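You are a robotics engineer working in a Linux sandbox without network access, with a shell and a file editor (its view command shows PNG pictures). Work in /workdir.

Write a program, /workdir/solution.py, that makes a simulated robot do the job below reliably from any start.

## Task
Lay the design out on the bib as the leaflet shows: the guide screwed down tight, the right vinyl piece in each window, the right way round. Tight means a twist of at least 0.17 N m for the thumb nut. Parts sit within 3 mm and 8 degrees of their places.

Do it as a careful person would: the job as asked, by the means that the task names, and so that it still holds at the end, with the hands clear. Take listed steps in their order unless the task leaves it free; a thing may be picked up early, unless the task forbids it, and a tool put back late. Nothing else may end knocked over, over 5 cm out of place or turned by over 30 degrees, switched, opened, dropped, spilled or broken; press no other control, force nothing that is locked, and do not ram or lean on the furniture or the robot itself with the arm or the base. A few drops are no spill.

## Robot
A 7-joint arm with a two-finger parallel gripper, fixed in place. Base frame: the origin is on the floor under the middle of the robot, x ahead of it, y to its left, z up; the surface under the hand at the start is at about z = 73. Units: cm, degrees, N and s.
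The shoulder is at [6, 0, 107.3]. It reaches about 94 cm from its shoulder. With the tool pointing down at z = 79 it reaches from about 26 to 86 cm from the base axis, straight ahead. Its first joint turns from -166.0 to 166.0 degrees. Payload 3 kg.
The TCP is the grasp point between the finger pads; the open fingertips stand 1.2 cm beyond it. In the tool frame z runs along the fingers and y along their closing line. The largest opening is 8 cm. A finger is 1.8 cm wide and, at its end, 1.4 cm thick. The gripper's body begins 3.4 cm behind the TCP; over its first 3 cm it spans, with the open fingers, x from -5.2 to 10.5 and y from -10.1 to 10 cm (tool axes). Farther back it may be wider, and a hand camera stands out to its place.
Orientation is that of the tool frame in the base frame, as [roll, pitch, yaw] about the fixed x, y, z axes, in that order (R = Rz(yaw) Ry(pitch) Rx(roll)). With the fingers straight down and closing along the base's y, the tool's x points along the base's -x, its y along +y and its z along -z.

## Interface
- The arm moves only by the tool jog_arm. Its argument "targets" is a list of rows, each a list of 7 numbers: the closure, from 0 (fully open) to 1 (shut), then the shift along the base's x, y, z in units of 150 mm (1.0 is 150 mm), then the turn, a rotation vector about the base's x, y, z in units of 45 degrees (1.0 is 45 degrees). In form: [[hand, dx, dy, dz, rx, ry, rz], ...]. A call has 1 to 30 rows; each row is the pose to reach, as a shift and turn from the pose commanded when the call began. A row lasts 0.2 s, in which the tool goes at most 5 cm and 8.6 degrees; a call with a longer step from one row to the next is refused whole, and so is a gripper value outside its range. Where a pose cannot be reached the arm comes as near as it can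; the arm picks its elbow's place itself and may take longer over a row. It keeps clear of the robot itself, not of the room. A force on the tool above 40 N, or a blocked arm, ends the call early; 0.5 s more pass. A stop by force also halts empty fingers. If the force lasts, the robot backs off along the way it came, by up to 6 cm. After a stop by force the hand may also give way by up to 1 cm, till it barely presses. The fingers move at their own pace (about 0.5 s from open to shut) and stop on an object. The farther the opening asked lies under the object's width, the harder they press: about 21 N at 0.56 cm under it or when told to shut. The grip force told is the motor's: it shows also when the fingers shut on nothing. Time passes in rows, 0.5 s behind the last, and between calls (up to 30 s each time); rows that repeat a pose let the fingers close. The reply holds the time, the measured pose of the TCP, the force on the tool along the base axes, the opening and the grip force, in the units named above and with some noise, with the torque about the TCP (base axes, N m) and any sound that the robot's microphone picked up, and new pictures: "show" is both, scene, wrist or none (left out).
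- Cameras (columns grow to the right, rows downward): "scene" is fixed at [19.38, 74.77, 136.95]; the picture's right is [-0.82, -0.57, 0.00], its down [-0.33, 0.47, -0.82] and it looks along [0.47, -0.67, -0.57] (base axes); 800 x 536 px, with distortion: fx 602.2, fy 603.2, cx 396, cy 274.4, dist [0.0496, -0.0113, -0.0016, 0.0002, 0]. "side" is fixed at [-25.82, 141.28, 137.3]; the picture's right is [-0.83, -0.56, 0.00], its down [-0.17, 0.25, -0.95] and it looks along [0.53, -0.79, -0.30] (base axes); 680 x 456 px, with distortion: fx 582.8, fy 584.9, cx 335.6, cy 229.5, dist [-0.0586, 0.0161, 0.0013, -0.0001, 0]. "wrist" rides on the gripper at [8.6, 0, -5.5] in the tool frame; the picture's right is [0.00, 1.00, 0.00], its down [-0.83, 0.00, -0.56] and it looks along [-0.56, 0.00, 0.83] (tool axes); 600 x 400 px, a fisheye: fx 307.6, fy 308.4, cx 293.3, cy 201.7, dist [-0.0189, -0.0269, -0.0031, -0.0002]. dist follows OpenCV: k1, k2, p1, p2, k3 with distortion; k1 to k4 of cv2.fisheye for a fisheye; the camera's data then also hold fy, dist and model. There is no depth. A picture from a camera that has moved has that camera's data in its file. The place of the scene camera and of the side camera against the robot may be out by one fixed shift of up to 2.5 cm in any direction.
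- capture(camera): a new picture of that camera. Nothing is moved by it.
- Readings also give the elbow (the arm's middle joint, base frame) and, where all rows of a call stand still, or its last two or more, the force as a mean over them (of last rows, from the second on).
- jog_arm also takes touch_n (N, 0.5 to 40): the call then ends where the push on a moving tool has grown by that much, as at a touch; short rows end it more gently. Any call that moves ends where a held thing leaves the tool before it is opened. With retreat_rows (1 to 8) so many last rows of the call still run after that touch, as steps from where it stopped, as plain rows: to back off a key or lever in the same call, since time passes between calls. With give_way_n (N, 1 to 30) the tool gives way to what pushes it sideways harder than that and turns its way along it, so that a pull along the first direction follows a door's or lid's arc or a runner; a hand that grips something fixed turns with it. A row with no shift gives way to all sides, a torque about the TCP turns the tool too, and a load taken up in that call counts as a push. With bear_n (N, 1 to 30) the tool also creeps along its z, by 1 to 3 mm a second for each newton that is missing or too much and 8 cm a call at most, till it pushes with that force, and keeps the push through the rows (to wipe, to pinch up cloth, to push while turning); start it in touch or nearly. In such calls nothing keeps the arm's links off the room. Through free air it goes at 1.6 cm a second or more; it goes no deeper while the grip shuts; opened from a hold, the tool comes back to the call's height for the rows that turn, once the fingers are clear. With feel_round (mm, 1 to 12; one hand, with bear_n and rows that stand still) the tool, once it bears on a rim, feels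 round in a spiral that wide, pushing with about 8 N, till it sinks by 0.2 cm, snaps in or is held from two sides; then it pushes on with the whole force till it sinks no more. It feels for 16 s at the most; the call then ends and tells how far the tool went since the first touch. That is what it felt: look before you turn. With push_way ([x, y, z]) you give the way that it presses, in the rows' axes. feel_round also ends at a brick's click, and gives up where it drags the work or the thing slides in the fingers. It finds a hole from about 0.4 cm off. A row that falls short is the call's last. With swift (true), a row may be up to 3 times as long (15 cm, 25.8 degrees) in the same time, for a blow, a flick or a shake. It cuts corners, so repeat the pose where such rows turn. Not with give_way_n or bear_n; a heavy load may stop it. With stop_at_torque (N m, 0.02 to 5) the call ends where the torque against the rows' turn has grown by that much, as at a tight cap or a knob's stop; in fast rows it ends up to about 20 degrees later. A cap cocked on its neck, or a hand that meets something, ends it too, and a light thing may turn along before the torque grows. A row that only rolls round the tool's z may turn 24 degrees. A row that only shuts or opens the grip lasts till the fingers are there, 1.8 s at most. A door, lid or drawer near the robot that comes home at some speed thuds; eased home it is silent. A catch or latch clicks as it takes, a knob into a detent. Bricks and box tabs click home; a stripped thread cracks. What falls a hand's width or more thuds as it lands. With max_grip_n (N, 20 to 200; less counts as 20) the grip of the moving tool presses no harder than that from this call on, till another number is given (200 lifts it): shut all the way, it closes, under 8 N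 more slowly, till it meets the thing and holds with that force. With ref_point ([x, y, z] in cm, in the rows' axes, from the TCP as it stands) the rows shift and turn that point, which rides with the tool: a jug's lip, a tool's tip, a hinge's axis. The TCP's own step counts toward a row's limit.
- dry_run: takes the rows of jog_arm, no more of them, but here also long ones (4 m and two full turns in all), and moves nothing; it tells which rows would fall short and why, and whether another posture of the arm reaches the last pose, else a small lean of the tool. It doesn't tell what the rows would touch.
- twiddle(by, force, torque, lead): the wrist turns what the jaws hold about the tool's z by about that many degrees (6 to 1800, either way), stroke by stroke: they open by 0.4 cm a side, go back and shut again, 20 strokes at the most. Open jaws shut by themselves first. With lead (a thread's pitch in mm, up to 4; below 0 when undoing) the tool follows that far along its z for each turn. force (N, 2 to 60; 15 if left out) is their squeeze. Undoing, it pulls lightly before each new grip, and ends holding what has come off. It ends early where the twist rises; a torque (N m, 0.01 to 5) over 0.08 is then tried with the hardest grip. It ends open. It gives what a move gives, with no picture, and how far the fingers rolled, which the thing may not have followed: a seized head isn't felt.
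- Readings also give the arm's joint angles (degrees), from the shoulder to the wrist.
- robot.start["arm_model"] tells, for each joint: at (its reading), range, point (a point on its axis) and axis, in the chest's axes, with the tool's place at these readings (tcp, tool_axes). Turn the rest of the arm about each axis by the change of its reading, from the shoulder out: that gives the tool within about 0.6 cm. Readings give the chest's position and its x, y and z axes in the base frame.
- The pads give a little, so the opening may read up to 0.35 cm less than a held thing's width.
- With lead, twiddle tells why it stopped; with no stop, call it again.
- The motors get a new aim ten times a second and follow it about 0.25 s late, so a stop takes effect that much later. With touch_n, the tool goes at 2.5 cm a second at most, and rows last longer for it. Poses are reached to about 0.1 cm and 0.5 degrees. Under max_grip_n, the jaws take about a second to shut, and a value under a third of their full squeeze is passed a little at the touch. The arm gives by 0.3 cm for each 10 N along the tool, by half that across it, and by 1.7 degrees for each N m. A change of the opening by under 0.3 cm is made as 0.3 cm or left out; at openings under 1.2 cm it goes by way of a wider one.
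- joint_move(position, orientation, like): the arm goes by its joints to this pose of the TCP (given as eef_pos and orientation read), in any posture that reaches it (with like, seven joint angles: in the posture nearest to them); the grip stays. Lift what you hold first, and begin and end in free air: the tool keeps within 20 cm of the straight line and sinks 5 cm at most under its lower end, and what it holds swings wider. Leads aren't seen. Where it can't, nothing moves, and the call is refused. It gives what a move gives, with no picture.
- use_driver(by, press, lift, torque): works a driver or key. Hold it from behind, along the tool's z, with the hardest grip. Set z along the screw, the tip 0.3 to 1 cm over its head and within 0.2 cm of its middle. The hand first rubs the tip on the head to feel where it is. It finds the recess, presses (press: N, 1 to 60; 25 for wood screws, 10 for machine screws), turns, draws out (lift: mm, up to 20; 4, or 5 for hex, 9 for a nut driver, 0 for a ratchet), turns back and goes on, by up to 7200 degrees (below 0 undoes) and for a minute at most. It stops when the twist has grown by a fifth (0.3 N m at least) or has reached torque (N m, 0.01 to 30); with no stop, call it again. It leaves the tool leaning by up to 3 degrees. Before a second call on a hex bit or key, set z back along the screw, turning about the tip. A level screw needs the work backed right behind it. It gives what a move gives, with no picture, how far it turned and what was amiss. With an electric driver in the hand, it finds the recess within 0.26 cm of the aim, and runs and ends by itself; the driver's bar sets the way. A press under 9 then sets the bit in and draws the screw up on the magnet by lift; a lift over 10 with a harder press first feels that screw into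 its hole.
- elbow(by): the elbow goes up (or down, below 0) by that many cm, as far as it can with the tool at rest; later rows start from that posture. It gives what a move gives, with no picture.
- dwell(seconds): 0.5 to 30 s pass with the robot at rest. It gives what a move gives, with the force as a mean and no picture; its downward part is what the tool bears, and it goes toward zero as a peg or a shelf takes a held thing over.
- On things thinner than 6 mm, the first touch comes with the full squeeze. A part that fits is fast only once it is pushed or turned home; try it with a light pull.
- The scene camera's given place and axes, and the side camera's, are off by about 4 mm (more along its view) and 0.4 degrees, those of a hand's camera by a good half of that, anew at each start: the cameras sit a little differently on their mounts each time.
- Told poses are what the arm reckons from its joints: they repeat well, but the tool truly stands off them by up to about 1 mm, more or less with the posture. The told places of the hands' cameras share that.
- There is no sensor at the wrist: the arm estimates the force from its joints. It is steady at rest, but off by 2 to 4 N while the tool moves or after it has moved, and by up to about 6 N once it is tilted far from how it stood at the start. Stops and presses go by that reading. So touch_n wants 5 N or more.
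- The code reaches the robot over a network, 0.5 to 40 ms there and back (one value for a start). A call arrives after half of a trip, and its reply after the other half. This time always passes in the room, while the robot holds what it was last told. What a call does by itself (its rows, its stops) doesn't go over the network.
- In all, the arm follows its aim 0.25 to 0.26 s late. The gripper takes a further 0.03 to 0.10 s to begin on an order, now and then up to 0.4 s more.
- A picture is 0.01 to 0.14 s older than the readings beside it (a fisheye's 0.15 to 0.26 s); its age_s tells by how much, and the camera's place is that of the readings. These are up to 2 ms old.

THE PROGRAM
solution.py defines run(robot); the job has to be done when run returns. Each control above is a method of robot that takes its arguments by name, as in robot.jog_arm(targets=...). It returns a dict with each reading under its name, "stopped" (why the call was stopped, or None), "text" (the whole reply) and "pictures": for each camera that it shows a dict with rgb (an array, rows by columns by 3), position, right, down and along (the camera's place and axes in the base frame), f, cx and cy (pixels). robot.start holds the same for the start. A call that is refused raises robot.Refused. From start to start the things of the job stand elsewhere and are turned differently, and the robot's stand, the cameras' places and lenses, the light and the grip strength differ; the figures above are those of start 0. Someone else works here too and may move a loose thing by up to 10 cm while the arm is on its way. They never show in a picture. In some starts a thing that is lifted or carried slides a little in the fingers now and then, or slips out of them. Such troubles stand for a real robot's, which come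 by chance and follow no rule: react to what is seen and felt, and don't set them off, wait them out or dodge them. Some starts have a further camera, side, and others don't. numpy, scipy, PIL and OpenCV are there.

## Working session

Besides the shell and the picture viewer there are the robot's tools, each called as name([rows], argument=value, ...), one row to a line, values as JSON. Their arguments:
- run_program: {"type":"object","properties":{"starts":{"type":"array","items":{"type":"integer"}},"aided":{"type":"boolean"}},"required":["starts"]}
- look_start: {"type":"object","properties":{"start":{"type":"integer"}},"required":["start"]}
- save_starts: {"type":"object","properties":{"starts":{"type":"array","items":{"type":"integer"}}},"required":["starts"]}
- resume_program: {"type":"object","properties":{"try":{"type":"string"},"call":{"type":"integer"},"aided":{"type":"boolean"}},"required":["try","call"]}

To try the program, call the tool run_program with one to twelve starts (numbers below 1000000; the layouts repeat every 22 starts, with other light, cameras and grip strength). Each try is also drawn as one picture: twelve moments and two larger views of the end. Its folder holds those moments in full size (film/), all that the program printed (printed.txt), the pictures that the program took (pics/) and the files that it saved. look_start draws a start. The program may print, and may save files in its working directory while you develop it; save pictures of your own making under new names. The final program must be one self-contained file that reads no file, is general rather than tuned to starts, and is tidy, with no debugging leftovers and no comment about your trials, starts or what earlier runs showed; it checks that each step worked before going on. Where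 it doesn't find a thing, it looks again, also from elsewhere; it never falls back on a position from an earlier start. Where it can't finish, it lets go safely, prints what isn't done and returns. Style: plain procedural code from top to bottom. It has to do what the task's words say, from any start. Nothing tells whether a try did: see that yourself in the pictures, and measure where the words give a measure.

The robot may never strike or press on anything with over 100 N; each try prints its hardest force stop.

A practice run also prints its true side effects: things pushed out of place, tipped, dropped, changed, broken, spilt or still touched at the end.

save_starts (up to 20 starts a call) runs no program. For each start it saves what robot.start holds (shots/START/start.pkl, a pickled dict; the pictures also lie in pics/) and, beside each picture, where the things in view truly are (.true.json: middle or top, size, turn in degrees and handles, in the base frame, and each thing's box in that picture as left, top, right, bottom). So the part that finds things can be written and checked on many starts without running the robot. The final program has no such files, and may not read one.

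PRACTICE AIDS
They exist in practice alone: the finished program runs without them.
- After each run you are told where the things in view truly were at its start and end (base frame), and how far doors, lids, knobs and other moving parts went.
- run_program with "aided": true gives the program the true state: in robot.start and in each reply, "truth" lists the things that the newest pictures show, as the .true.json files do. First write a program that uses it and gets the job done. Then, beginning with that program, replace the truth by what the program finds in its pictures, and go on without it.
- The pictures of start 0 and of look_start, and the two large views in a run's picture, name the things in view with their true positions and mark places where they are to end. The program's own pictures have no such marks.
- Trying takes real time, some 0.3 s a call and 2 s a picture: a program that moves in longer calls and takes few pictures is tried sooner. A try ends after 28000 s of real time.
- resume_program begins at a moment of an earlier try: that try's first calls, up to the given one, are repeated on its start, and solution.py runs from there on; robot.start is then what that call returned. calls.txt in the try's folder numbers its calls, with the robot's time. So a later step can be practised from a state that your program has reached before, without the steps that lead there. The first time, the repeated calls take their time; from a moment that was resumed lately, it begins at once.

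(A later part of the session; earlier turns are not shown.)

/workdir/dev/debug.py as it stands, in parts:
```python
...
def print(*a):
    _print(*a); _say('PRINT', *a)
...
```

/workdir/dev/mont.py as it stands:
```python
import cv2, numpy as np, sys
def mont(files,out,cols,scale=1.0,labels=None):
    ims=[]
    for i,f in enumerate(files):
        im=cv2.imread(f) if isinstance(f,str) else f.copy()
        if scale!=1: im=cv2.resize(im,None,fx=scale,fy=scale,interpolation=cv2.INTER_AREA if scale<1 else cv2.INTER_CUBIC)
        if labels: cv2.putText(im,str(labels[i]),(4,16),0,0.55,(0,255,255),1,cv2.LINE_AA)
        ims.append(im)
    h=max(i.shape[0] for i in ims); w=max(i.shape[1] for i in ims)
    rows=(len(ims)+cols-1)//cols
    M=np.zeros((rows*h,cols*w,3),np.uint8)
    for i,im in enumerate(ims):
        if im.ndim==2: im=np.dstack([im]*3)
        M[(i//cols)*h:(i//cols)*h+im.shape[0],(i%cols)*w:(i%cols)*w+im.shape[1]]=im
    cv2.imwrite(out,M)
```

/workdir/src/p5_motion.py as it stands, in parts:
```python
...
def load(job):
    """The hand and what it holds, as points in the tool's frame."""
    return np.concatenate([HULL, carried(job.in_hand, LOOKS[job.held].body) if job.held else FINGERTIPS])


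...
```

```bash
cd /workdir && cat src/p2_things.py src/p3_camera.py src/p4_finders.py; cat build.sh dev/pics.py
```

```text
# ---------------------------------------------------------------- the things, each in its own frame

FINGER = [np.array([(x, y, z) for x in (-1.1, 1.1) for y, z in corners]) for corners in (
    ((-0.08, 1.3), (1.55, 1.3), (1.7, -0.7), (-0.08, -0.7)), ((0.6, -0.4), (1.8, -0.2), (2.9, -2), (2.9, -3.7), (0.6, -3.7)))]
GREY = np.ones(3) / 3
BLUE = np.array([-1.0, 0.0, 1.0])

# The guide's frame lies on its top face, with the knob toward +y.
WINDOWS = {'L': (-7.2, 1.9), 'U': (-3.6, 1.9), 'C': (0.0, 1.9), 'K': (3.6, 1.9), 'Y': (7.2, 1.9),
           'flower': (-3.6, -3.1), 'heart': (0.0, -4.3), 'diamond': (3.6, -3.1)}


def box(x, y, half_x, half_y):
    return np.array([(x - half_x, y - half_y), (x + half_x, y - half_y), (x + half_x, y + half_y), (x - half_x, y + half_y)])


def edge_row(start, end, out, tint, gap):
    """Edge points from start to end: place, direction, the way out of the tinted side (0 for a dark line), tint."""
    start, end = np.array(start, float), np.array(end, float)
    length = np.linalg.norm(end - start)
    count = max(1, round(length / gap))
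    return np.array([(start + (end - start) * (k + 0.7) / (count + 0.4), (end - start) / length, out, tint)
                     for k in range(count)])


def edge_loop(corners, z, tint, gap, is_line=False):
    """Edge points round a level polygon whose corners run anticlockwise."""
    corners = np.c_[corners, np.full(len(corners), z)]
    return np.concatenate([edge_row(a, b, np.cross(b - a, UP) / np.linalg.norm(b - a) * (not is_line), tint, gap)
                           for a, b in zip(corners, np.roll(corners, -1, 0))])


GUIDE_LINES = [box(x, y, 1.63, 2.03) for x, y in WINDOWS.values()] + [box(0, 0.1, 11.35, 7.45)]
GUIDE_EDGES = np.concatenate([edge_loop(line, 0, GREY, 0.6, is_line=True) for line in GUIDE_LINES])


def guide_outline(eye):
    return GUIDE_EDGES


def arc(x, y, half_x, half_y, start=0, end=360, count=25):
    angles = np.radians(np.linspace(start, end, count))
    return np.c_[x + half_x * np.cos(angles), y + half_y * np.sin(angles)]


# A piece's frame lies under the middle of its film, with the upright tab toward +y.
GLYPH_TOP = 0.14
FILM = np.array([(-1.51, -1.91, 0.0), (1.51, 1.91, 0.1)])
TAB_FOOT = np.array([(-0.89, 1.28, 0.12), (0.89, 1.8, 0.17)])
TAB = np.array([(-0.9, 1.69, 0.12), (0.9, 1.8, 2.05)])
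TAB_HUE = 205
# Per piece: hue, saturation, and strokes as (pen radius, points); a pen radius of 0 fills a polygon.
GLYPHS = {
    'L': (0, 0.7, [(0.29, [(-0.52, 0.88), (-0.52, -1.28), (0.83, -1.28)])]),
    'U': (25, 0.8, [(0.29, [(-0.8, 0.88), *arc(0, -0.48, 0.8, 0.81, 180, 360), (0.8, 0.88)])]),
    'C': (44, 0.7, [(0.29, arc(0.11, -0.2, 0.95, 1.08, 50, 310))]),
    'K': (135, 0.55, [(0.29, [(-0.69, 0.88), (-0.69, -1.28)]), (0.29, [(0.69, 0.88), (-0.69, -0.5)]),
                      (0.29, [(-0.21, 0.0), (0.78, -1.28)])]),
    'Y': (225, 0.6, [(0.29, [(-0.78, 0.88), (0, -0.3), (0.78, 0.88)]), (0.29, [(0, -0.3), (0, -1.28)])]),
    'flower': (271, 0.5, [(0.48, [petal, (0, -0.2)]) for petal in arc(0, -0.2, 0.84, 0.84, 45, 333, 5)]),
    'heart': (336, 0.45, [(0, [(0, -1.32), *arc(0.58, 0.09, 0.6, 0.6, -47, 164), *arc(-0.58, 0.09, 0.6, 0.6, 16, 227)])]),
    'diamond': (180, 0.6, [(0, [(0, 1.22), (-1.08, -0.2), (0, -1.62), (1.08, -0.2)])]),
}


def hue_tint(hue):
    """Weights of red, green and blue that tell a patch of this hue from a lighter grey."""
    return np.cos(np.radians(hue - np.array([0, 120, 240]))) - GREY


def glyph_mask(name, grain):
    """The glyph on a square 6 cm wide (rows along y, columns along x)."""
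    mask = np.zeros((round(6 / grain) + 1,) * 2, np.uint8)
    for radius, points in GLYPHS[name][2]:
        points = np.rint((np.array(points) + 3) / grain).astype(np.int32)
        if radius:
            cv2.polylines(mask, [points], False, 1, round(2 * radius / grain))
        else:
            cv2.fillPoly(mask, [points], 1)
    return mask


def glyph_edges(name, grain=0.005):
    mask, edges = glyph_mask(name, grain), []
    for contour in cv2.findContours(mask, cv2.RETR_LIST, cv2.CHAIN_APPROX_NONE)[0]:
        line = np.c_[contour[:, 0] * grain - 3, np.full(len(contour), GLYPH_TOP)]
        for back, point, ahead in zip(*(np.roll(line, k, 0)[::24] for k in (20, 0, -20))):
            way = (ahead - back) / (np.linalg.norm(ahead - back) + 1e-9)
            if len(line) > 100 and np.linalg.norm(np.cross(point - back, way)) < 0.025:
                edges.append((point, way, np.cross(UP, way), hue_tint(GLYPHS[name][0])))
    return np.array(edges)


GLYPH_EDGES = {name: glyph_edges(name) for name in GLYPHS}


def silhouette(block, eye, tint, gap):
    """Edge points along the outline of a block (two opposite corners) as seen from eye."""
    axes, rows = np.eye(3), []
    for along, a, b in ((0, 1, 2), (1, 2, 0), (2, 0, 1)):
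        for end_a, end_b in ((0, 0), (0, 1), (1, 0), (1, 1)):
            corner = block[0, along] * axes[along] + block[end_a, a] * axes[a] + block[end_b, b] * axes[b]
            faces = (2 * end_a - 1) * axes[a], (2 * end_b - 1) * axes[b]
            length = block[1, along] - block[0, along]
            if length > 0.3 and (faces[0] @ (eye - corner) > 0) != (faces[1] @ (eye - corner) > 0):
                rows.append(edge_row(corner, corner + length * axes[along], sum(faces), tint, gap))
    return np.concatenate(rows)


def behind(block, eye, points, margin):
    """Which points a block, grown by margin, hides from eye."""
    times = (block[:, None] + np.array([-margin, margin])[:, None, None] - eye) / (points - eye + 1e-9)
    return times.min(0).max(1) < np.minimum(times.max(0).min(1), 1)


def beside_tab(edges, eye):
    return edges[~behind(TAB, eye, edges[:, 0], 0.06)]


def glyph_outline(name, eye):
    return beside_tab(GLYPH_EDGES[name], eye)


def tab_outline(eye):
    foot, tab = silhouette(TAB_FOOT, eye, hue_tint(TAB_HUE), 0.15), silhouette(TAB, eye, hue_tint(TAB_HUE), 0.2)
    return np.concatenate([beside_tab(foot, eye), tab[tab[:, 0, 2] > 0.7]])


def piece_outline(name, eye):
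    return np.concatenate([glyph_outline(name, eye), tab_outline(eye), beside_tab(silhouette(FILM, eye, 1.5 * GREY, 0.3), eye)])


# A nut's frame lies in the middle of its underside.
NUT_RADIUS, NUT_HUB, NUT_HEIGHT, NUT_HOLE, NUT_HUE = 1.21, 0.37, 1.36, 0.36, 42
NUT_TRAVEL = 0.63


def nut_outline(eye):
    near, far = (arc(0, 0, NUT_RADIUS, NUT_RADIUS, way - 80, way + 80, 17) for way in (heading(eye), heading(-eye)))
    rims = [edge_loop(rim, z, tint, 9)[:-1]
            for rim, z, tint in ((near, NUT_HUB, -BLUE), (near, NUT_HEIGHT, GREY), (far, NUT_HEIGHT, -BLUE))]
    return np.concatenate(rims + [edge_loop(arc(0, 0, NUT_HOLE, NUT_HOLE, 0, 340, 18), NUT_HEIGHT, -GREY, 1)])


# The jig's frame lies in the middle of its underside, with the bib's point toward -y.
PAD_TOP, BIB_TOP, STUD_TOP = 2.2, 2.34, 4.1
PAD = box(0, 0, 15.07, 10.14)
HALF_BIB = np.array([(1.95, -8.58), (3.6, -7.2), (5.05, -5.8), (7.5, -3.1), (10.0, 0.05), (12.25, 3.35), (13.75, 5.75),
                     (12.9, 8.8), (11.0, 8.8), (8.0, 8.12), (5.0, 7.58), (1.5, 7.18)])
BIB = np.concatenate([HALF_BIB, HALF_BIB[::-1] * (-1, 1)])
CORNER_TAPE = np.array([(13.64, 5.87), (14.66, 8.69), (13.53, 9.1), (12.51, 6.28)])
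TAPES = [box(0, -8.8, 1.7, 0.6), CORNER_TAPE, CORNER_TAPE[::-1] * (-1, 1)]
BIB_EDGES = edge_loop(BIB, BIB_TOP - 0.05, GREY - BLUE, 0.8)
JIG_EDGES = np.concatenate([edge_loop(PAD, PAD_TOP, BLUE, 1.0), *(edge_loop(tape, BIB_TOP, BLUE, 0.4) for tape in TAPES),
                            BIB_EDGES[(BIB_EDGES[:, 0, 1] > -8.3) & (abs(BIB_EDGES[:, 0, 0]) < 12.7)]])


def jig_outline(eye):
    return JIG_EDGES


# The leaflet's frame lies on its foot line, with x up its leaning face and z out of it.
LEAFLET_WIDTH, LEAFLET_TURN = 42.0, rotation((0, -62.5, 0))


KNOB, KNOB_TOP, GUIDE_THICKNESS = np.array([0.0, 6.8, 0.0]), 2.72, 0.4
HOLES = [(-10.2, -5.8), (10.2, -5.8)]
SEAT = pose((0.0, 1.3, BIB_TOP + GUIDE_THICKNESS))

# ---------------------------------------------------------------- the hand camera

def pixels(view, points):
    """Where points, given in the camera's frame, lie in the picture."""
    x, y, z = np.moveaxis(points, -1, 0)
    off_axis = np.hypot(x, y) + 1e-9
    angle = np.minimum(np.arctan2(off_axis, z), 1.3)
    scale = angle * np.polyval([*view.dist[::-1], 1.0], angle ** 2) / off_axis
    return np.stack([x * scale, y * scale], -1) * view.focal + view.centre


def make_view(picture, tool, opening, mount, white):
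    """A picture with even colours, the tool's pose, and a mask of what the hand leaves in sight."""
    view = SimpleNamespace(rgb=picture['rgb'].astype(np.float32) / white, tool=tool, dist=list(picture['dist'])[:4],
                           focal=np.array([picture['f'], picture['fy']]),
                           centre=np.array([picture['cx'], picture['cy']]))
    sight = np.zeros(view.rgb.shape[:2], np.uint8)
    cv2.circle(sight, tuple(view.centre.astype(int)), int(0.99 * view.focal[0]), 1, -1)
    sight[:2] = sight[-2:] = sight[:, :2] = sight[:, -2:] = 0
    view.sight = sight
    for side in (-1, 1):
        for part in FINGER:
            hide(view, carried(inverse(mount), (part + (0, opening / 2, 0)) * (1, side, 1)))
    for y in range(-12, 12, 2):
        hide(view, carried(inverse(mount), [(x, y + w, -3.5) for x in (-9, 2.3) for w in (0, 2)]))
    return view


def hide(view, points):
    cv2.fillConvexPoly(view.sight, cv2.convexHull(np.rint(pixels(view, points)).astype(np.int32)), 0)


def in_sight(view, places):
    return map_coordinates(view.sight, [places[..., 1], places[..., 0]], order=0) > 0


def from_above(view, camera, corner, size, grain):
    """The level patch with this corner as seen from above (rows along y, columns along x), and its mask."""
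    xs, ys = np.meshgrid(*(np.arange(round(length / grain)) * grain for length in size))
    points = carried(inverse(camera), np.stack([xs, ys, 0 * xs], -1) + corner)
    places = pixels(view, points).astype(np.float32)
    return (cv2.remap(view.rgb, places, None, cv2.INTER_LINEAR),
            cv2.remap(view.sight, places, None, cv2.INTER_NEAREST))


# ---------------------------------------------------------------- fitting outlines to pictures

def find_edges(view, placed, edges, span):
    """Looks across each edge point, up to span pixels; gives the places found, their normals and weights."""
    points, ways, outs, tints = edges.transpose(1, 0, 2)
    at, ahead, beside = (pixels(view, carried(placed, points + 0.02 * step)) for step in (0, ways, outs))
    along = (ahead - at) / (np.linalg.norm(ahead - at, axis=1, keepdims=True) + 1e-9)
    across = along[:, ::-1] * (1, -1)
    across *= np.where(((beside - at) * across).sum(1, keepdims=True) < 0, -1, 1)
    steps = np.arange(-span - 4, span + 4.1, 0.5)
    grid = at[:, None] + steps[:, None] * across[:, None]
    strip = sum(cv2.remap(view.rgb, (grid + k * along[:, None]).astype(np.float32), None, cv2.INTER_LINEAR,
                          borderMode=cv2.BORDER_REPLICATE) for k in (-1.2, 0, 1.2))
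    strip = strip / (strip.mean((1, 2), keepdims=True) + 30)
    rise, bend = gaussian_filter1d(strip, 2.0, 1, order=1), gaussian_filter1d(strip.mean(2), 2.4, 1, order=2)
    border = np.maximum(-6 * (rise * tints[:, None]).sum(2), 2.5 * abs(rise.mean(2)))
    response = np.where(outs.any(1)[:, None], border, 12 * bend)[:, 7:-7]
    steps, before, peaks, after = steps[8:-8], response[:, :-2], response[:, 1:-1], response[:, 2:]
    peaks = peaks * (peaks >= np.maximum(before, after))
    best = np.argmax(peaks * (1 - 0.4 * (steps / span) ** 2), 1)
    before, peak, after = (part[np.arange(len(edges)), best] for part in (before, peaks, after))
    between = np.clip((before - after) / (before - 2 * peak + after - 1e-9), -1, 1)
    found = at + across * (steps[best] + 0.25 * between)[:, None]
    seen = in_sight(view, at - 2 * across) & in_sight(view, at + 2 * across) & in_sight(view, found)
    return found, across, seen * np.clip((peak - 0.02) / 0.1, 0, 1), seen


def nudged(matrix, change):
    return pose(matrix[:3, 3] + change[:3], rotation(change[3:]) @ matrix[:3, :3])


def fit(outline, guess, shots, spread, spans):
    """Refines a thing's pose on shots (view, camera pose); spread is the doubt in the guess along and about x, y, z.

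    Gives the pose and the share of the outline in sight that lies on an edge.
    """
    change, spread = np.zeros(6), np.array(spread, float)
    for span in spans:
        found = []
        for view, camera in shots:
            placed = inverse(camera) @ nudged(guess, change)
            edges = outline(inverse(placed)[:3, 3])
            found.append((view, inverse(camera), edges[:, 0], *find_edges(view, placed, edges, span)))
        weights, seen = (np.concatenate([part[k] for part in found]) for k in (5, 6))

        def misses(trial):
            return np.concatenate([((pixels(view, carried(back @ nudged(guess, trial), points)) - places) * across).sum(1)
                                   for view, back, points, places, across, _, _ in found])
        miss = misses(change)
        slopes = np.stack([(misses(change + 1e-3 * unit) - miss) / 1e-3 for unit in np.eye(6)], 1)
        step = np.zeros(6)
        for scale in max(0.5, span / 5) * np.array([3, 2, 1, 1, 1]):
            trust = weights / (1 + ((miss + slopes @ step) / scale) ** 2) / scale ** 2
            normal = slopes.T * trust @ slopes + np.diag(spread ** -2)
            step = -np.linalg.solve(normal, slopes.T * trust @ miss + change / spread ** 2)
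        change = change + step
    hits = np.minimum(2 * weights, 1) * (abs(miss + slopes @ step) < 1.0)
    return nudged(guess, change), hits.sum() / max(seen.sum(), 0.15 * len(seen))



# ---------------------------------------------------------------- finding things in a picture

def painted(polygons, half, grain):
    """A square mask round the origin with the polygons filled."""
    mask = np.zeros((2 * round(half / grain) + 1,) * 2, np.uint8)
    for polygon in polygons:
        cv2.fillPoly(mask, [np.rint((polygon / grain + len(mask) // 2) * 16).astype(np.int32)], 1, shift=4)
    return mask > 0


def contrast(inside, outside):
    """Weights that give a picture's mean over one mask less its mean over the other."""
    return inside / inside.sum() - outside / outside.sum()


def blueness(rgb, middle, width):
    return np.tanh((rgb @ BLUE / (rgb.sum(2) + 10) - middle) / width) / 2


def likeness(rgb, hue, saturation):
    hsv = cv2.cvtColor(rgb, cv2.COLOR_RGB2HSV)
    return np.exp(-(wrapped(hsv[..., 0] - hue) / 14) ** 2) * np.clip(2 * hsv[..., 1] / saturation - 0.5, 0, 1)


def guide_look(grain=0.3):
    windows = painted([box(x, y, 1.45, 1.85) for x, y in WINDOWS.values()], 15.5, grain)
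    plate, ground = (painted([box(0, 0.1, 11.55 + more, 7.65 + more)], 15.5, grain) for more in (0, 1))
    return SimpleNamespace(outline=guide_outline, top=0.0, grain=grain, turn=4,
                           rest=GUIDE_THICKNESS, distance=22, grip=KNOB + 0.15 * UP, width=4.0,
                           body=np.array([*product(np.linspace(-11.7, 11.7, 9), np.linspace(-7.7, 7.9, 6), [-GUIDE_THICKNESS])]),
                           layers=lambda rgb: [blueness(rgb, -0.06, 0.05)],
                           pattern=[(contrast(windows, plate & ~windows) + contrast(ground & ~plate, plate & ~windows)) / 2])


def jig_look(grain=0.3):
    pad, bib, tapes, base = (painted(polygons, 20, grain) for polygons in ([PAD], [BIB], TAPES, [box(0, 0, 15.6, 10.6)]))
    return SimpleNamespace(outline=jig_outline, top=PAD_TOP, grain=grain, turn=4, rest=0.0, distance=24,
                           layers=lambda rgb: [blueness(rgb, 0.01, 0.04)],
                           pattern=[0.7 * contrast(pad & ~bib, bib & ~tapes) + 0.3 * contrast(tapes, base & ~pad)])


def nut_look(grain=0.12):
    hole, top, side, ground = (painted([arc(0, 0, radius, radius)], 2.8, grain) for radius in (0.4, 1.1, 1.7, 2.6))
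    return SimpleNamespace(outline=nut_outline, top=NUT_HEIGHT, grain=grain, turn=360,
                           rest=0.0, distance=18, grip=0.4 * UP, width=2 * NUT_RADIUS,
                           body=np.array([*product((-1.2, 1.2), (-1.2, 1.2), (0, NUT_HEIGHT))]),
                           layers=lambda rgb: [likeness(rgb, NUT_HUE, 1.2)],
                           pattern=[contrast(top & ~hole, ground & ~side)])


def piece_look(name, grain=0.12):
    size = 2 * round(3 / grain) + 1
    glyph = cv2.resize(glyph_mask(name, 0.01).astype(np.float32), (size, size), interpolation=cv2.INTER_AREA)
    film, foot, far_end = (painted([box(0, y, *half)], 3, grain) for y, half in
                           ((-0.4, (1.9, 1.9)), (1.54, (0.85, 0.22)), (-2.0, (1.5, 0.4))))
    return SimpleNamespace(outline=partial(piece_outline, name), top=GLYPH_TOP, grain=grain, turn=10,
                           rest=0.0, distance=18, grip=np.array([0, TAB[:, 1].mean(), 0.85]), width=0.0,
                           body=np.array([*product((-1.55, 1.55), (-1.95, 1.95), [0]), *product(*TAB.T)]),
                           layers=lambda rgb: [likeness(rgb, *GLYPHS[name][:2]), likeness(rgb, TAB_HUE, 0.6)],
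                           pattern=[0.75 * contrast(glyph, film * (1 - glyph)), 0.25 * contrast(foot, far_end)])


LOOKS = {'guide': guide_look(), 'jig': jig_look(), 'nut': nut_look(), **{name: piece_look(name) for name in GLYPHS}}


def matches(name, view, camera, z, middle, radius):
    """Places round middle, at height z, where a picture looks like the thing, as (score, pose), the best first."""
    look = LOOKS[name]
    size = len(look.pattern[0])
    half = round(radius / look.grain) * look.grain
    corner = np.r_[middle[:2] - half, z]
    border = size // 2 * look.grain
    rgb, sight = from_above(view, camera, corner + (-border, -border, look.top), (2 * (half + border),) * 2, look.grain)
    layers = [(layer * sight).astype(np.float32) for layer in look.layers(rgb)]
    scores = []
    for yaw in range(0, 360, look.turn):
        turn = cv2.getRotationMatrix2D((size // 2, size // 2), -yaw, 1)
        scores.append(sum(cv2.matchTemplate(layer, cv2.warpAffine(part.astype(np.float32), turn, (size, size)), cv2.TM_CCORR)
                          for layer, part in zip(layers, look.pattern)))
    yaws, best = np.argmax(scores, 0) * look.turn, np.max(scores, 0)
    found = []
    while best.max() > 0.3 and len(found) < 3:
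        row, column = np.unravel_index(best.argmax(), best.shape)
        found.append((best.max(), flat(*corner + np.array([column, row, 0]) * look.grain, yaws[row, column])))
        cv2.circle(best, (int(column), int(row)), size // 2, 0, -1)
    return found


def resembles(name, thing, shot, grain=0.05):
    """Whether the picture has this piece's glyph and tab, each in its colour, where the pose puts them."""
    view, camera = shot[0], inverse(thing) @ shot[1]
    glyph, corner = glyph_mask(name, grain), np.array([-3, -3, GLYPH_TOP])
    rgb, sight = from_above(view, camera, corner, (len(glyph) * grain,) * 2, grain)
    film, foot = (painted([box(0, y, *half)], 3, grain) & (sight > 0) for y, half in ((-0.3, (1.45, 1.5)), (1.52, (0.7, 0.15))))
    rows, columns = np.nonzero(film)
    film[rows, columns] = ~behind(TAB, camera[:3, 3], np.c_[columns, rows, 0 * rows] * grain + corner, 0.06)
    if film.sum() < 1000 or not foot.any() or likeness(rgb, TAB_HUE, 0.6)[foot].mean() < 0.4:
        return False
    colour = likeness(rgb, *GLYPHS[name][:2])[film]
    return colour.std() > 0.1 and glyph[film].any() and np.corrcoef(colour, glyph[film])[0, 1] > 0.74


def find_leaflet(shots, grain=0.3):
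    """The leaflet's pose, from the leaning plane on which the pictures' print agrees best."""
    def mean(image):
        return cv2.blur(image, (11, 11))
    ys = [camera[1, 3] for _, camera in shots]
    corner, size = np.array([2, min(ys) - 15, 0]), (16, max(ys) - min(ys) + 30)
    trials = []
    for x in np.arange(68, 100, 0.2):
        plane, details, sights = pose((x, 0, DESK), LEAFLET_TURN), [], []
        for view, camera in shots:
            rgb, sight = from_above(view, inverse(plane) @ camera, corner, size, grain)
            sights.append(cv2.erode(sight, np.ones((7, 3))))
            details.append(gaussian_filter1d(cv2.blur(np.log(rgb.mean(2) + 10), (3, 1)), 1.2, 0, order=1) * sights[-1])
        agree = [mean(a * b) > 0.35 * (mean(a * a) + mean(b * b)) + 0.0003 for a, b in combinations(details, 2)]
        busy = (np.abs(details) > 0.02).sum((0, 2)) / (np.sum(sights, (0, 2)) + 20)
        trials.append((np.any(agree, 0).sum() * grain ** 2, x, busy))
    area, x, busy = max(trials, key=lambda trial: trial[0])
    y = corner[1] + grain * np.argmax(np.convolve(busy, np.ones(round((LEAFLET_WIDTH + 1) / grain)), 'same'))
    return pose((x, y, DESK), LEAFLET_TURN) if area > 45 else None
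#!/bin/sh
cd /workdir
if [ "$1" = final ]; then cat src/p[1-6]_*.py > solution.py; else cat src/p[1-6]_*.py dev/debug.py > solution.py; fi
python -c "import solution"
import sys,pickle,cv2,numpy as np
sys.path.insert(0,'/workdir/dev')
from mont import mont
L=pickle.load(open(f'/workdir/runs/{sys.argv[1]}/log.pkl','rb'))
ks=[int(a) for a in sys.argv[2:]]
mont([L[k]['pic']['rgb'][...,::-1] for k in ks],'/workdir/dev/a.png',min(3,len(ks)),1 if len(ks)>2 else 1.5,[f"{k} {L[k]['tag']}" for k in ks])
```

```bash
cd /workdir && sed -n '/== seat_guide/,/== fasten/p' runs/021_start9/trace.txt | cut -c1-220 | head -90
```

```text
== seat_guide () call 56 clock 100.9
#17 call 61 seat_guide>find>spot>look_at [  61.79    3.02   89.02  179.8    -9.7  -176.7 ] w 7.99 q3 -19.4
     fit jig_o measure 1 q 0.97 [  61.      3.05   73.12   -0.35    0.12 -171.37] d [-0.37 -0.24  0.12] [ 0.36 -0.07  0.63]
#18 call 64 seat_guide>look_at [ 60.89   4.24  87.18 180.    -9.9  -86.8 ] w 7.99 q3 -11.3
     fit jig_o seat_guide 2 q 0.93 [  60.95    3.06   73.14   -0.34    0.12 -171.4 ] d [-0.05  0.01  0.01] [-0.01  0.   -0.04]
#19 call 68 seat_guide>pick_up>find>spot>look_at [  69.38   42.31   87.83 -179.8    -9.9  -146.3 ] w 7.99 q3 -7.5
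     fit guide measure 1 q 0.99 [ 72.94  44.6   73.96   0.03  -0.09 178.15] d [-0.27 -0.19  0.26] [-0.03  0.09 -1.85]
  PLAN guide (180, 0)
#20 call 72 seat_guide>pick_up [  72.72   37.72   81.29 -180.      0.2   178.1 ] w 4.9 q3 -13.9
     fit guide measure 1 q 0.99 [ 72.94  44.56  73.95   0.04  -0.16 178.11] d [ 0.   -0.04 -0.01] [-0.01  0.07 -0.04]
     fit guide pick_up 2 q 0.99 [ 72.94  44.58  73.95  -0.01  -0.12 178.13] d [ 0.   -0.02 -0.02] [ 0.04  0.03 -0.02]
#21 call 75 seat_guide>pick_up [  72.68   37.74   77.8  -180.      0.2   178.1 ] w 4.9 q3 -13.2
     fit guide measure 1 q 0.97 [ 72.92  44.57  74.     0.08  -0.07 178.09] d [-0.03 -0.01  0.05] [-0.09 -0.05 -0.05]
     fit guide pick_up 2 q 0.98 [ 72.93  44.56  73.98   0.09  -0.11 178.09] d [-0.02 -0.02  0.04] [-0.11 -0.01 -0.05]
#22 call 80 seat_guide>pick_up>check_hold [  72.71   37.72   76.83 -179.9     0.2   178.1 ] w 1.76 q3 -12.9
     fit guide check_hold 1 q 0.97 [  0.01   6.78   1.39 179.95   0.15  -0.06] d [-0.01 -0.02  0.05] [ 0.05 -0.15 -0.07]
#23 call 83 seat_guide>check_hold [  62.12   -4.87   84.2  -179.7     0.1  -171.5 ] w 1.76 q3 -19.6
     fit guide check_hold 1 q 0.97 [   0.      6.78    1.39 -179.98    0.08   -0.03] d [-0.01  0.    0.  ] [ 0.06 -0.08  0.03]
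     fit jig_o seat_guide 1 q 0.69 [  60.95    3.06   73.12    0.      0.   -171.17] d [ 0.   -0.   -0.01] [-0.   -0.    0.24]
#24 call 86 seat_guide>put>check_hold [  62.12   -4.9    81.24  179.9    -0.1  -171.5 ] w 1.76 q3 -17.6
     fit guide check_hold 1 q 0.97 [  0.     6.78   1.39 179.99   0.07  -0.06] d [ 0.  0. -0.] [-0.03 -0.01 -0.03]
  creep   [ 0.03  0.09 -0.03] [ 0.09  0.18 -0.04] [-1.35, -0.49, -1.86]
#25 call 88 seat_guide>put>check_hold [  62.18   -4.85   79.7   179.9    -0.1  -171.5 ] w 1.76 q3 -16.6
     fit guide check_hold 1 q 0.97 [  0.01   6.78   1.39 179.97   0.04  -0.05] d [ 0. -0. -0.] [-0.01 -0.03  0.01]
  creep   [-0.03 -0.04 -0.02] [-0.09  0.13 -0.04] [-1.47, -0.47, -1.72]
  creep DOWN  [ 0.01 -0.    0.06] [-0.09  0.13 -0.04] [-2.23, -1.66, -1.83]
#26 call 96 seat_guide>look_at [  62.87    1.87   88.06  179.7    -9.8  -177.9 ] w 7.97 q3 -21.0
     fit guide measure 1 q 0.07 [  61.13    1.8    76.03    0.41    0.71 -171.63] d [-0.02  0.03  0.15] [-0.3  -0.76 -0.23]
PRINT Mishap: the guide does not sit on both studs.
#27 call 100 seat_guide>find>spot>look_at [  60.56    2.44   89.17  179.8    -4.9  -116.8 ] w 7.97 q3 -13.5
#28 call 103 seat_guide>find>spot>look_at [ 60.67   3.7   89.11 179.8   -4.6  123.3 ] w 7.97 q3 -27.0
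     fit jig_o measure 1 q 0.84 [  60.95    3.08   73.18   -0.43    0.14 -171.25] d [-0.04  0.03  0.18] [ 0.45 -0.07  0.75]
  POSTURE joint_move [20.0, 12.3, -16.4, 124.0, 5.3, 44.4, -48.7]
#29 call 109 seat_guide>look_at [  60.82    4.28   87.33 -180.    -10.    -86.7 ] w 7.97 q3 1.3
     fit jig_o seat_guide 2 q 0.84 [  60.95    3.06   73.15   -0.43    0.13 -171.34] d [-0.   -0.02 -0.04] [-0.    0.   -0.09]
#30 call 113 seat_guide>pick_up>find>spot>look_at [  61.13    1.81   90.08  179.9    -5.   -118.  ] w 7.97 q3 -0.5
#31 call 116 seat_guide>pick_up>find>spot>look_at [ 61.18   1.76  90.06 179.9   -5.2  121.8 ] w 7.97 q3 -12.0
#32 call 120 seat_guide>pick_up>find>survey [  42.    -21.01  100.04  179.9   -14.9  -160.  ] w 7.97 q3 -26.6
  TEXT ['heard: thud']
  POSTURE joint_move [0.7, 13.8, -31.6, 123.9, 10.4, 44.7, -52.4]
#33 call 126 seat_guide>pick_up>find>survey [  41.97    6.9   100.05  179.9   -14.8  -160.2 ] w 7.97 q3 19.2
#34 call 128 seat_guide>pick_up>find>survey [  42.02   34.93   99.94  179.9   -14.8  -160.2 ] w 7.97 q3 36.4
  POSTURE joint_move [3.6, 15.7, 41.5, 123.6, -14.6, 45.7, -34.7]
#35 call 134 seat_guide>pick_up>find>survey [  41.93   62.02   99.9   179.9   -15.   -159.8 ] w 7.97 q3 1.1
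#36 call 136 seat_guide>pick_up>find>survey [  56.34   55.79   99.91 -180.    -10.   -160.  ] w 7.97 q3 -1.5
#37 call 138 seat_guide>pick_up>find>survey [  61.98   34.98   99.97 -180.    -10.   -160.  ] w 7.97 q3 -8.0
#38 call 140 seat_guide>pick_up>find>survey [  61.93    7.02   99.99 -180.    -10.   -160.  ] w 7.97 q3 -15.9
#39 call 142 seat_guide>pick_up>find>survey [  61.98  -21.01   99.97 -180.    -10.   -160.  ] w 7.97 q3 -27.8
  POSTURE joint_move [4.9, 13.1, -25.8, 124.2, 8.3, 44.0, -50.9]
#40 call 149 seat_guide>pick_up>find>spot>look_at [ 60.    2.3  90.  179.9 -10.2 -28.3] w 7.97 q3 14.8
#41 call 153 seat_guide>pick_up>find>spot>look_at [ 56.81 -23.77  87.79 179.9  -10.1  -55.5 ] w 7.97 q3 2.5
     fit guide measure 1 q 0.99 [  56.47  -24.99   75.8     0.58    1.89 -161.95] d [ 0.71 -0.25  2.1 ] [-0.07 -1.98  6.04]
  PLAN guide (180, 0)
#42 call 157 seat_guide>pick_up [  58.49  -31.45   83.21 -179.9    -0.2  -161.8 ] w 4.88 q3 -10.2
     fit guide measure 1 q 0.98 [  56.5   -25.01   75.81    0.5     1.88 -161.97] d [ 0.03 -0.02  0.01] [ 0.07  0.03 -0.02]
     fit guide pick_up 2 q 0.99 [  56.49  -25.     75.82    0.54    1.85 -161.93] d [ 0.02 -0.01  0.02] [0.02 0.05 0.02]
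#43 call 160 seat_guide>pick_up [  58.57  -31.46   79.69 -179.9    -0.2  -161.8 ] w 4.88 q3 -9.2
     fit guide measure 1 q 0.97 [  56.5   -25.02   75.83    0.54    1.92 -161.97] d [ 0.01 -0.01  0.01] [ 0.02 -0.07 -0.04]
     fit guide pick_up 2 q 0.98 [  56.5   -25.01   75.82    0.52    1.9  -161.97] d [ 0.01 -0.01  0.  ] [ 0.04 -0.04 -0.04]
#44 call 165 seat_guide>pick_up>check_hold [  58.57  -31.56   78.76  179.9     0.1  -162.1 ] w 1.8 q3 -8.6
     fit guide check_hold 1 q 0.95 [  0.02   6.8    1.3  179.66  -1.72  -0.22] d [ 0.02  0.   -0.07] [-0.44 -1.82 -0.09]
#45 call 168 seat_guide>check_hold [  62.2    -4.97   84.16 -179.6    -1.9  -171.4 ] w 1.8 q3 -7.6
     fit guide check_hold 1 q 0.96 [  0.02   6.8    1.31 179.76  -1.7   -0.27] d [ 0.   -0.    0.01] [ 0.1   0.02 -0.05]
     fit jig_o seat_guide 1 q 0.64 [  60.95    3.04   73.15    0.      0.   -171.16] d [ 0.   -0.03  0.  ] [-0.   -0.    0.18]
#46 call 171 seat_guide>put>check_hold [  62.2    -4.99   81.15 -179.6    -1.9  -171.4 ] w 1.8 q3 -7.0
     fit guide check_hold 1 q 0.97 [  0.02   6.8    1.32 179.78  -1.72  -0.3 ] d [0.   0.   0.01] [ 0.01 -0.02 -0.03]
  creep   [ 0.01 -0.05  0.  ] [-0.19  0.16  0.25] [-0.84, -0.45, -1.49]
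#47 call 173 seat_guide>put>check_hold [  62.21   -4.98   79.69 -179.6    -1.9  -171.4 ] w 1.8 q3 -6.7
     fit guide check_hold 1 q 0.95 [  0.02   6.8    1.32 179.83  -1.75  -0.27] d [ 0.   -0.    0.01] [ 0.06 -0.03  0.04]
  creep   [-0.01  0.04 -0.02] [ 0.1  -0.14 -0.39] [-1.29, 0.14, -1.08]
  creep DOWN  [ 0.03 -0.01 -0.01] [-0.   -0.15  0.11] [-1.78, -0.29, -1.93]
#48 call 181 seat_guide>look_at [  62.94    1.89   88.02 -179.8   -10.   -178.3 ] w 7.99 q3 -6.5
     fit guide measure 1 q 0.99 [  61.16    1.74   75.84   -0.04   -0.05 -171.18] d [ 0.01 -0.04 -0.05] [0.04 0.06 0.16]
== fasten ((-10.2, -5.8),) call 181 clock 339.7
```

```bash
cd /workdir && python dev/pics.py 021_start9 21 22 25 26 27 28 && sed -n 85,100p runs/021_start9/calls.txt | cut -c1-200
```

```text
85 156.0 s jog_arm
86 156.0 s capture
87 159.3 s jog_arm
88 159.3 s capture
89 160.9 s jog_arm
90 165.4 s jog_arm
91 171.8 s jog_arm
92 176.5 s jog_arm
93 179.8 s jog_arm
94 181.6 s jog_arm
95 183.3 s jog_arm
96 183.3 s capture
97 185.6 s jog_arm
98 187.1 s jog_arm
99 190.4 s jog_arm
100 190.4 s capture
```

View /workdir/dev/a.png

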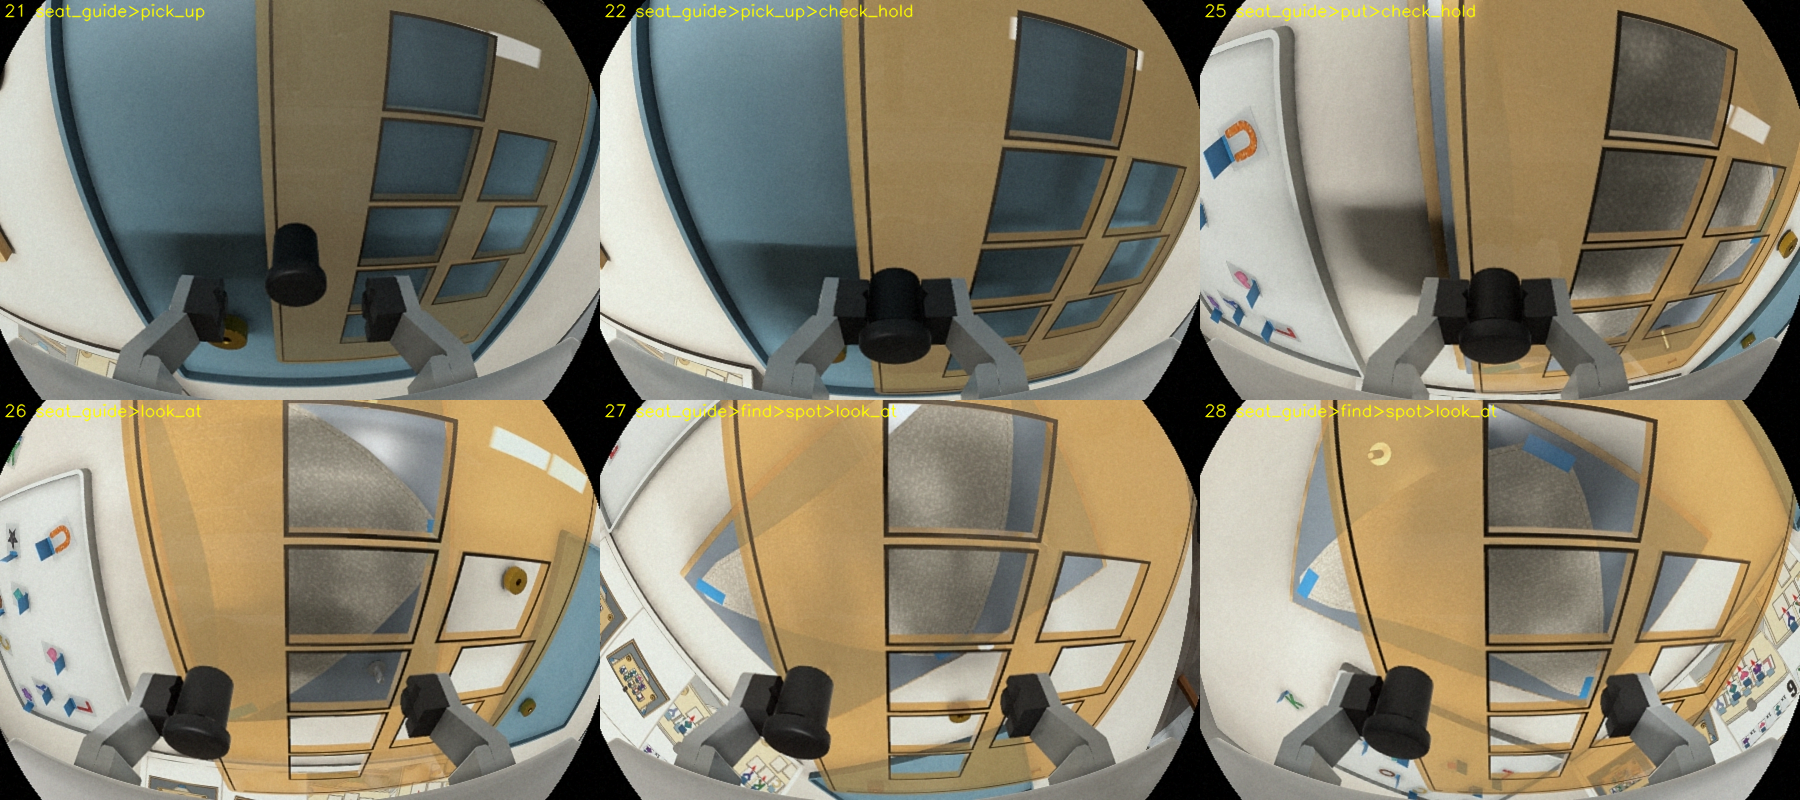

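```bash
cd /workdir && cat > solution.py <<'EOF'
import numpy as np
def show(tag, r):
    print(tag, r['clock'], r['eef_pos'], r['orientation'], 'F', r.get('mean force', r['ft_force']), 'M', r['moment'], 'w', r['grip_width'], 'f', r['finger_force'], r['stopped'])
    for t in r.get('truth', []):
        if 'guide' in str(t.get('name', '')): print('    ', {k: v for k, v in t.items() if k != 'box'})
def run(robot):
    show('start', robot.start)
    c = 1 - 4.7 / 8
    r = robot.jog_arm(targets=[[c, 0, 0, 0, 0, 0, 0]] * 2, show='wrist'); show('open', r)
    print(r['text'])
    r = robot.jog_arm(targets=[[c, 0, 0, -0.1 / 15, 0, 0, 0]] * 3, show='wrist'); show('down', r)
    r = robot.jog_arm(targets=[[c, 0, 0, -0.1 / 15, 0, 0, 0]] * 3, show='wrist'); show('down', r)
    r = robot.jog_arm(targets=[[c, 0, 0, -0.1 / 15, 0, 0, 0]] * 3, show='wrist'); show('down', r)
EOF
```

```text
(no output)
```

resume_program(try="runs/021_start9", call=90, aided=true)

```text
start 9: the program ran to its end; ended at 175 s after 4 calls; force stops 0; side effects: bib guide is still touched; picture: runs/022_start9/film.png
truly, at the start (base frame, cm): pressing jig middle [61.0, 3.1, 75.0], turned -171.0 degrees; vinyl letter middle [49.0, -28.3, 74.0], turned 62.0 degrees; vinyl letter middle [59.9, -19.3, 74.5], turned -160.0 degrees; vinyl heart motif middle [73.1, -25.2, 74.5], turned -11.0 degrees; vinyl letter middle [79.4, -31.3, 74.5], turned -5.0 degrees; vinyl letter middle [80.4, -23.7, 74.5], turned 180.0 degrees; vinyl diamond motif middle [65.8, -28.7, 74.5], turned -13.0 degrees; vinyl letter middle [72.9, -37.8, 74.5], turned 163.0 degrees; vinyl flower motif middle [82.1, -37.3, 74.5], turned -98.0 degrees; placement guide middle [72.9, 44.5, 75.0], turned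 178.0 degrees; thumb nut middle [62.4, 22.3, 73.7], turned -173.0 degrees; thumb nut middle [79.4, 33.7, 74.2], turned -170.0 degrees; vinyl star motif middle [59.2, -28.0, 74.5], turned -98.0 degrees; vinyl ring motif middle [66.4, -35.2, 74.5], turned -85.0 degrees; transfer tray middle [70.0, -28.0, 73.6], turned -90.0 degrees
truly, at the end (base frame, cm): pressing jig middle [61.0, 3.1, 75.0], turned -171.0 degrees; vinyl letter middle [49.0, -28.3, 74.0], turned 62.0 degrees; vinyl letter middle [59.9, -19.3, 74.5], turned -160.0 degrees; vinyl heart motif middle [73.1, -25.2, 74.5], turned -11.0 degrees; vinyl letter middle [79.4, -31.3, 74.5], turned -5.0 degrees; vinyl letter middle [80.4, -23.7, 74.5], turned 180.0 degrees; vinyl diamond motif middle [65.8, -28.7, 74.5], turned -13.0 degrees; vinyl letter middle [72.9, -37.8, 74.5], turned 163.0 degrees; vinyl flower motif middle [82.1, -37.3, 74.5], turned -98.0 degrees; placement guide middle [61.2, 1.7, 76.9], turned -172.0 degrees; thumb nut middle [62.4, 22.3, 73.7], turned -173.0 degrees; thumb nut middle [79.4, 33.7, 74.2], turned -170.0 degrees; vinyl star motif middle [59.2, -28.0, 74.5], turned -98.0 degrees; transfer tray middle [70.0, -28.0, 73.6], turned -90.0 degrees; vinyl ring motif middle [66.4, -35.2, 74.5], turned -85.0 degrees; bib design leaflet middle [96.5, 4.5, 86.3], turned -90.0 degrees
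start 165.4 [62.16, -4.92, 77.3] [-179.9, -0.1, -171.5] F [-2.23, -1.66, -1.83] M [0.0, -0.33, -0.18] w 1.76 f 38.0 None
     {'name': 'placement guide', 'centre': [61.2, 1.7, 77.0], 'size': [23.4, 15.6, 3.1], 'yaw': -172.0, 'tilt': 0, 'foot_top_z': [75.4, 78.6]}
open 171.2 [62.16, -4.92, 77.27] [-179.9, -0.1, -171.5] F [-2.14, -1.6, -1.04] M [0.1, -0.28, -0.21] w 1.76 f 0.0 None
     {'name': 'placement guide', 'centre': [61.2, 1.7, 76.9], 'size': [23.4, 15.6, 3.1], 'yaw': -172.0, 'tilt': 0, 'foot_top_z': [75.4, 78.5]}
clock: 171.2
eef_pos: [62.16, -4.92, 77.27]
orientation: [-179.9, -0.1, -171.5]
ft_force: [-2.2, -1.5, -1.2]
mean force: [-2.14, -1.6, -1.04]
moment: [0.1, -0.28, -0.21]
grip_width: 1.76
finger_force: 0.0
joint angles: [11.7, 34.1, -15.1, 121.9, 19.0, 26.2, -26.6]
elbow: [30.22, 2.79, 129.0]
joints allow a turn about the tool's z of: [170.0, -230.0]
chest position: [0.01, -0.0, 107.3]
chest axes: [[1.0, 0.0, 0.0], [0.0, 1.0, 0.0], [0.0, 0.0, 1.0]]
down 172.3 [62.17, -4.89, 77.25] [179.9, 0.0, -171.5] F [-2.42, -1.68, 1.35] M [0.02, -0.48, -0.18] w 1.76 f 0.0 None
     {'name': 'placement guide', 'centre': [61.2, 1.7, 76.9], 'size': [23.4, 15.6, 3.1], 'yaw': -172.0, 'tilt': 0, 'foot_top_z': [75.4, 78.5]}
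down 173.4 [62.17, -4.88, 77.25] [179.9, 0.0, -171.5] F [-2.71, -1.58, 2.87] M [0.64, 0.02, -0.13] w 1.76 f 0.0 None
     {'name': 'placement guide', 'centre': [61.2, 1.7, 76.9], 'size': [23.4, 15.6, 3.1], 'yaw': -172.0, 'tilt': 0, 'foot_top_z': [75.4, 78.5]}
down 174.6 [62.17, -4.88, 77.25] [179.9, 0.0, -171.5] F [-3.55, -1.54, 5.28] M [-0.04, -0.4, -0.3] w 1.76 f 0.0 None
     {'name': 'placement guide', 'centre': [61.2, 1.7, 76.9], 'size': [23.4, 15.6, 3.1], 'yaw': -172.0, 'tilt': 0, 'foot_top_z': [75.4, 78.5]}
```

```bash
cd /workdir && python - <<'EOF'
import pickle,cv2,numpy as np
L=pickle.load(open('runs/021_start9/log.pkl','rb'))
ims=[]
for k,(x0,x1) in ((21,(150,440)),(25,(150,440)),(26,(40,330)),(47,(150,440))):
    im=L[k]['pic']['rgb'][210:400,x0:x1,::-1].astype(np.float32)
    im=np.clip((im/255)**0.45*255,0,255).astype(np.uint8)
    ims.append(cv2.resize(im,None,fx=3,fy=3,interpolation=cv2.INTER_CUBIC))
cv2.imwrite('dev/a.png',np.vstack([np.hstack(ims[:2]),np.hstack(ims[2:])]))
EOF
grep -h "check_hold 1" runs/0*/trace.txt | grep "fit guide" | awk '{print $8,$9,$10,$11,$12,$13,$14}' | head -40; grep -H "seat_guide>put>check_hold" runs/0*/trace.txt | cut -c1-150
```

```text
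5.9 3.37 1.25 179.87 0.19 -60.47] d
5.91 3.37 1.25 179.96 0.12 -60.54] d
5.94 3.39 1.36 -179.88 -0.06 -60.36] d
5.94 3.38 1.37 -179.78 -0.11 -60.43] d
5.96 3.42 1.33 179.96 -0.17 -60.07] d
5.96 3.41 1.34 -179.91 -0.18 -60.14] d
5.87 3.41 1.32 -179.93 0.1 -60.08] d
5.87 3.41 1.32 -179.83 0.03 -60.14] d
5.9 3.42 1.31 180. 0.03 -60.05] d
5.9 3.41 1.32 -179.88 -0.01 -60.09] d
-5.22 4.38 1.32 179.14 0.87 50.12] d
-5.22 4.38 1.32 179.16 0.79 50.16] d
-5.22 4.38 1.32 179.14 0.77 50.16] d
-5.22 4.38 1.32 179.16 0.77 50.15] d
-5.19 4.4 1.09 177.69 -1.8 49.78] d
-5.19 4.4 1.12 177.83 -1.82 49.75] d
-5.19 4.4 1.13 177.85 -1.82 49.74] d
-5.18 4.41 1.13 177.91 -1.81 49.71] d
-5.23 4.38 1.37 179.9 0.2 49.95] d
-5.22 4.37 1.38 -179.94 0.12 49.96] d
-5.22 4.38 1.39 -179.92 0.12 49.94] d
-5.22 4.38 1.4 -179.83 0.14 49.9 ]
0.06 -6.78 1.31 179.87 0.14 -179.85] d
0.05 -6.78 1.33 -179.99 0.16 -179.92] d
0.05 -6.78 1.34 -179.93 0.18 -179.93] d
0.05 -6.78 1.34 -179.88 0.18 -179.91] d
6.46 2.32 1.29 -179.91 0.06 -70.12] d
6.46 2.33 1.3 -179.73 0.05 -70.02] d
6.46 2.33 1.3 -179.72 0.05 -70.01] d
6.46 2.33 1.31 -179.69 0.03 -70. ]
6.12 2.93 1.32 -179.82 0.02 -64.72] d
6.12 2.93 1.33 -179.73 -0.03 -64.7 ]
6.12 2.93 1.34 -179.68 -0.01 -64.63] d
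6.12 2.93 1.34 -179.65 -0.01 -64.6 ]
0.01 6.78 1.39 179.95 0.15 -0.06] d
0. 6.78 1.39 -179.98 0.08 -0.03] d
0. 6.78 1.39 179.99 0.07 -0.06] d
0.01 6.78 1.39 179.97 0.04 -0.05] d
0.02 6.8 1.3 179.66 -1.72 -0.22] d
0.02 6.8 1.31 179.76 -1.7 -0.27] d
runs/021_start20/trace.txt:#24 call 87 seat_guide>put>check_hold [  81.58    0.83   81.02 -180.     -0.3  -158.9 ] w 1.81 q3 -14.1
runs/021_start20/trace.txt:#25 call 89 seat_guide>put>check_hold [  81.58    0.85   79.5  -180.     -0.3  -158.9 ] w 1.81 q3 -13.7
runs/021_start3/trace.txt:#24 call 87 seat_guide>put>check_hold [  79.96    4.07   81.02 -180.      0.2  -155.4 ] w 1.77 q3 -12.9
runs/021_start3/trace.txt:#25 call 89 seat_guide>put>check_hold [  79.97    4.09   79.52  179.9    -0.3  -155.4 ] w 1.77 q3 -12.7
runs/021_start9/trace.txt:#24 call 86 seat_guide>put>check_hold [  62.12   -4.9    81.24  179.9    -0.1  -171.5 ] w 1.76 q3 -17.6
runs/021_start9/trace.txt:#25 call 88 seat_guide>put>check_hold [  62.18   -4.85   79.7   179.9    -0.1  -171.5 ] w 1.76 q3 -16.6
runs/021_start9/trace.txt:#46 call 171 seat_guide>put>check_hold [  62.2    -4.99   81.15 -179.6    -1.9  -171.4 ] w 1.8 q3 -7.0
runs/021_start9/trace.txt:#47 call 173 seat_guide>put>check_hold [  62.21   -4.98   79.69 -179.6    -1.9  -171.4 ] w 1.8 q3 -6.7
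```

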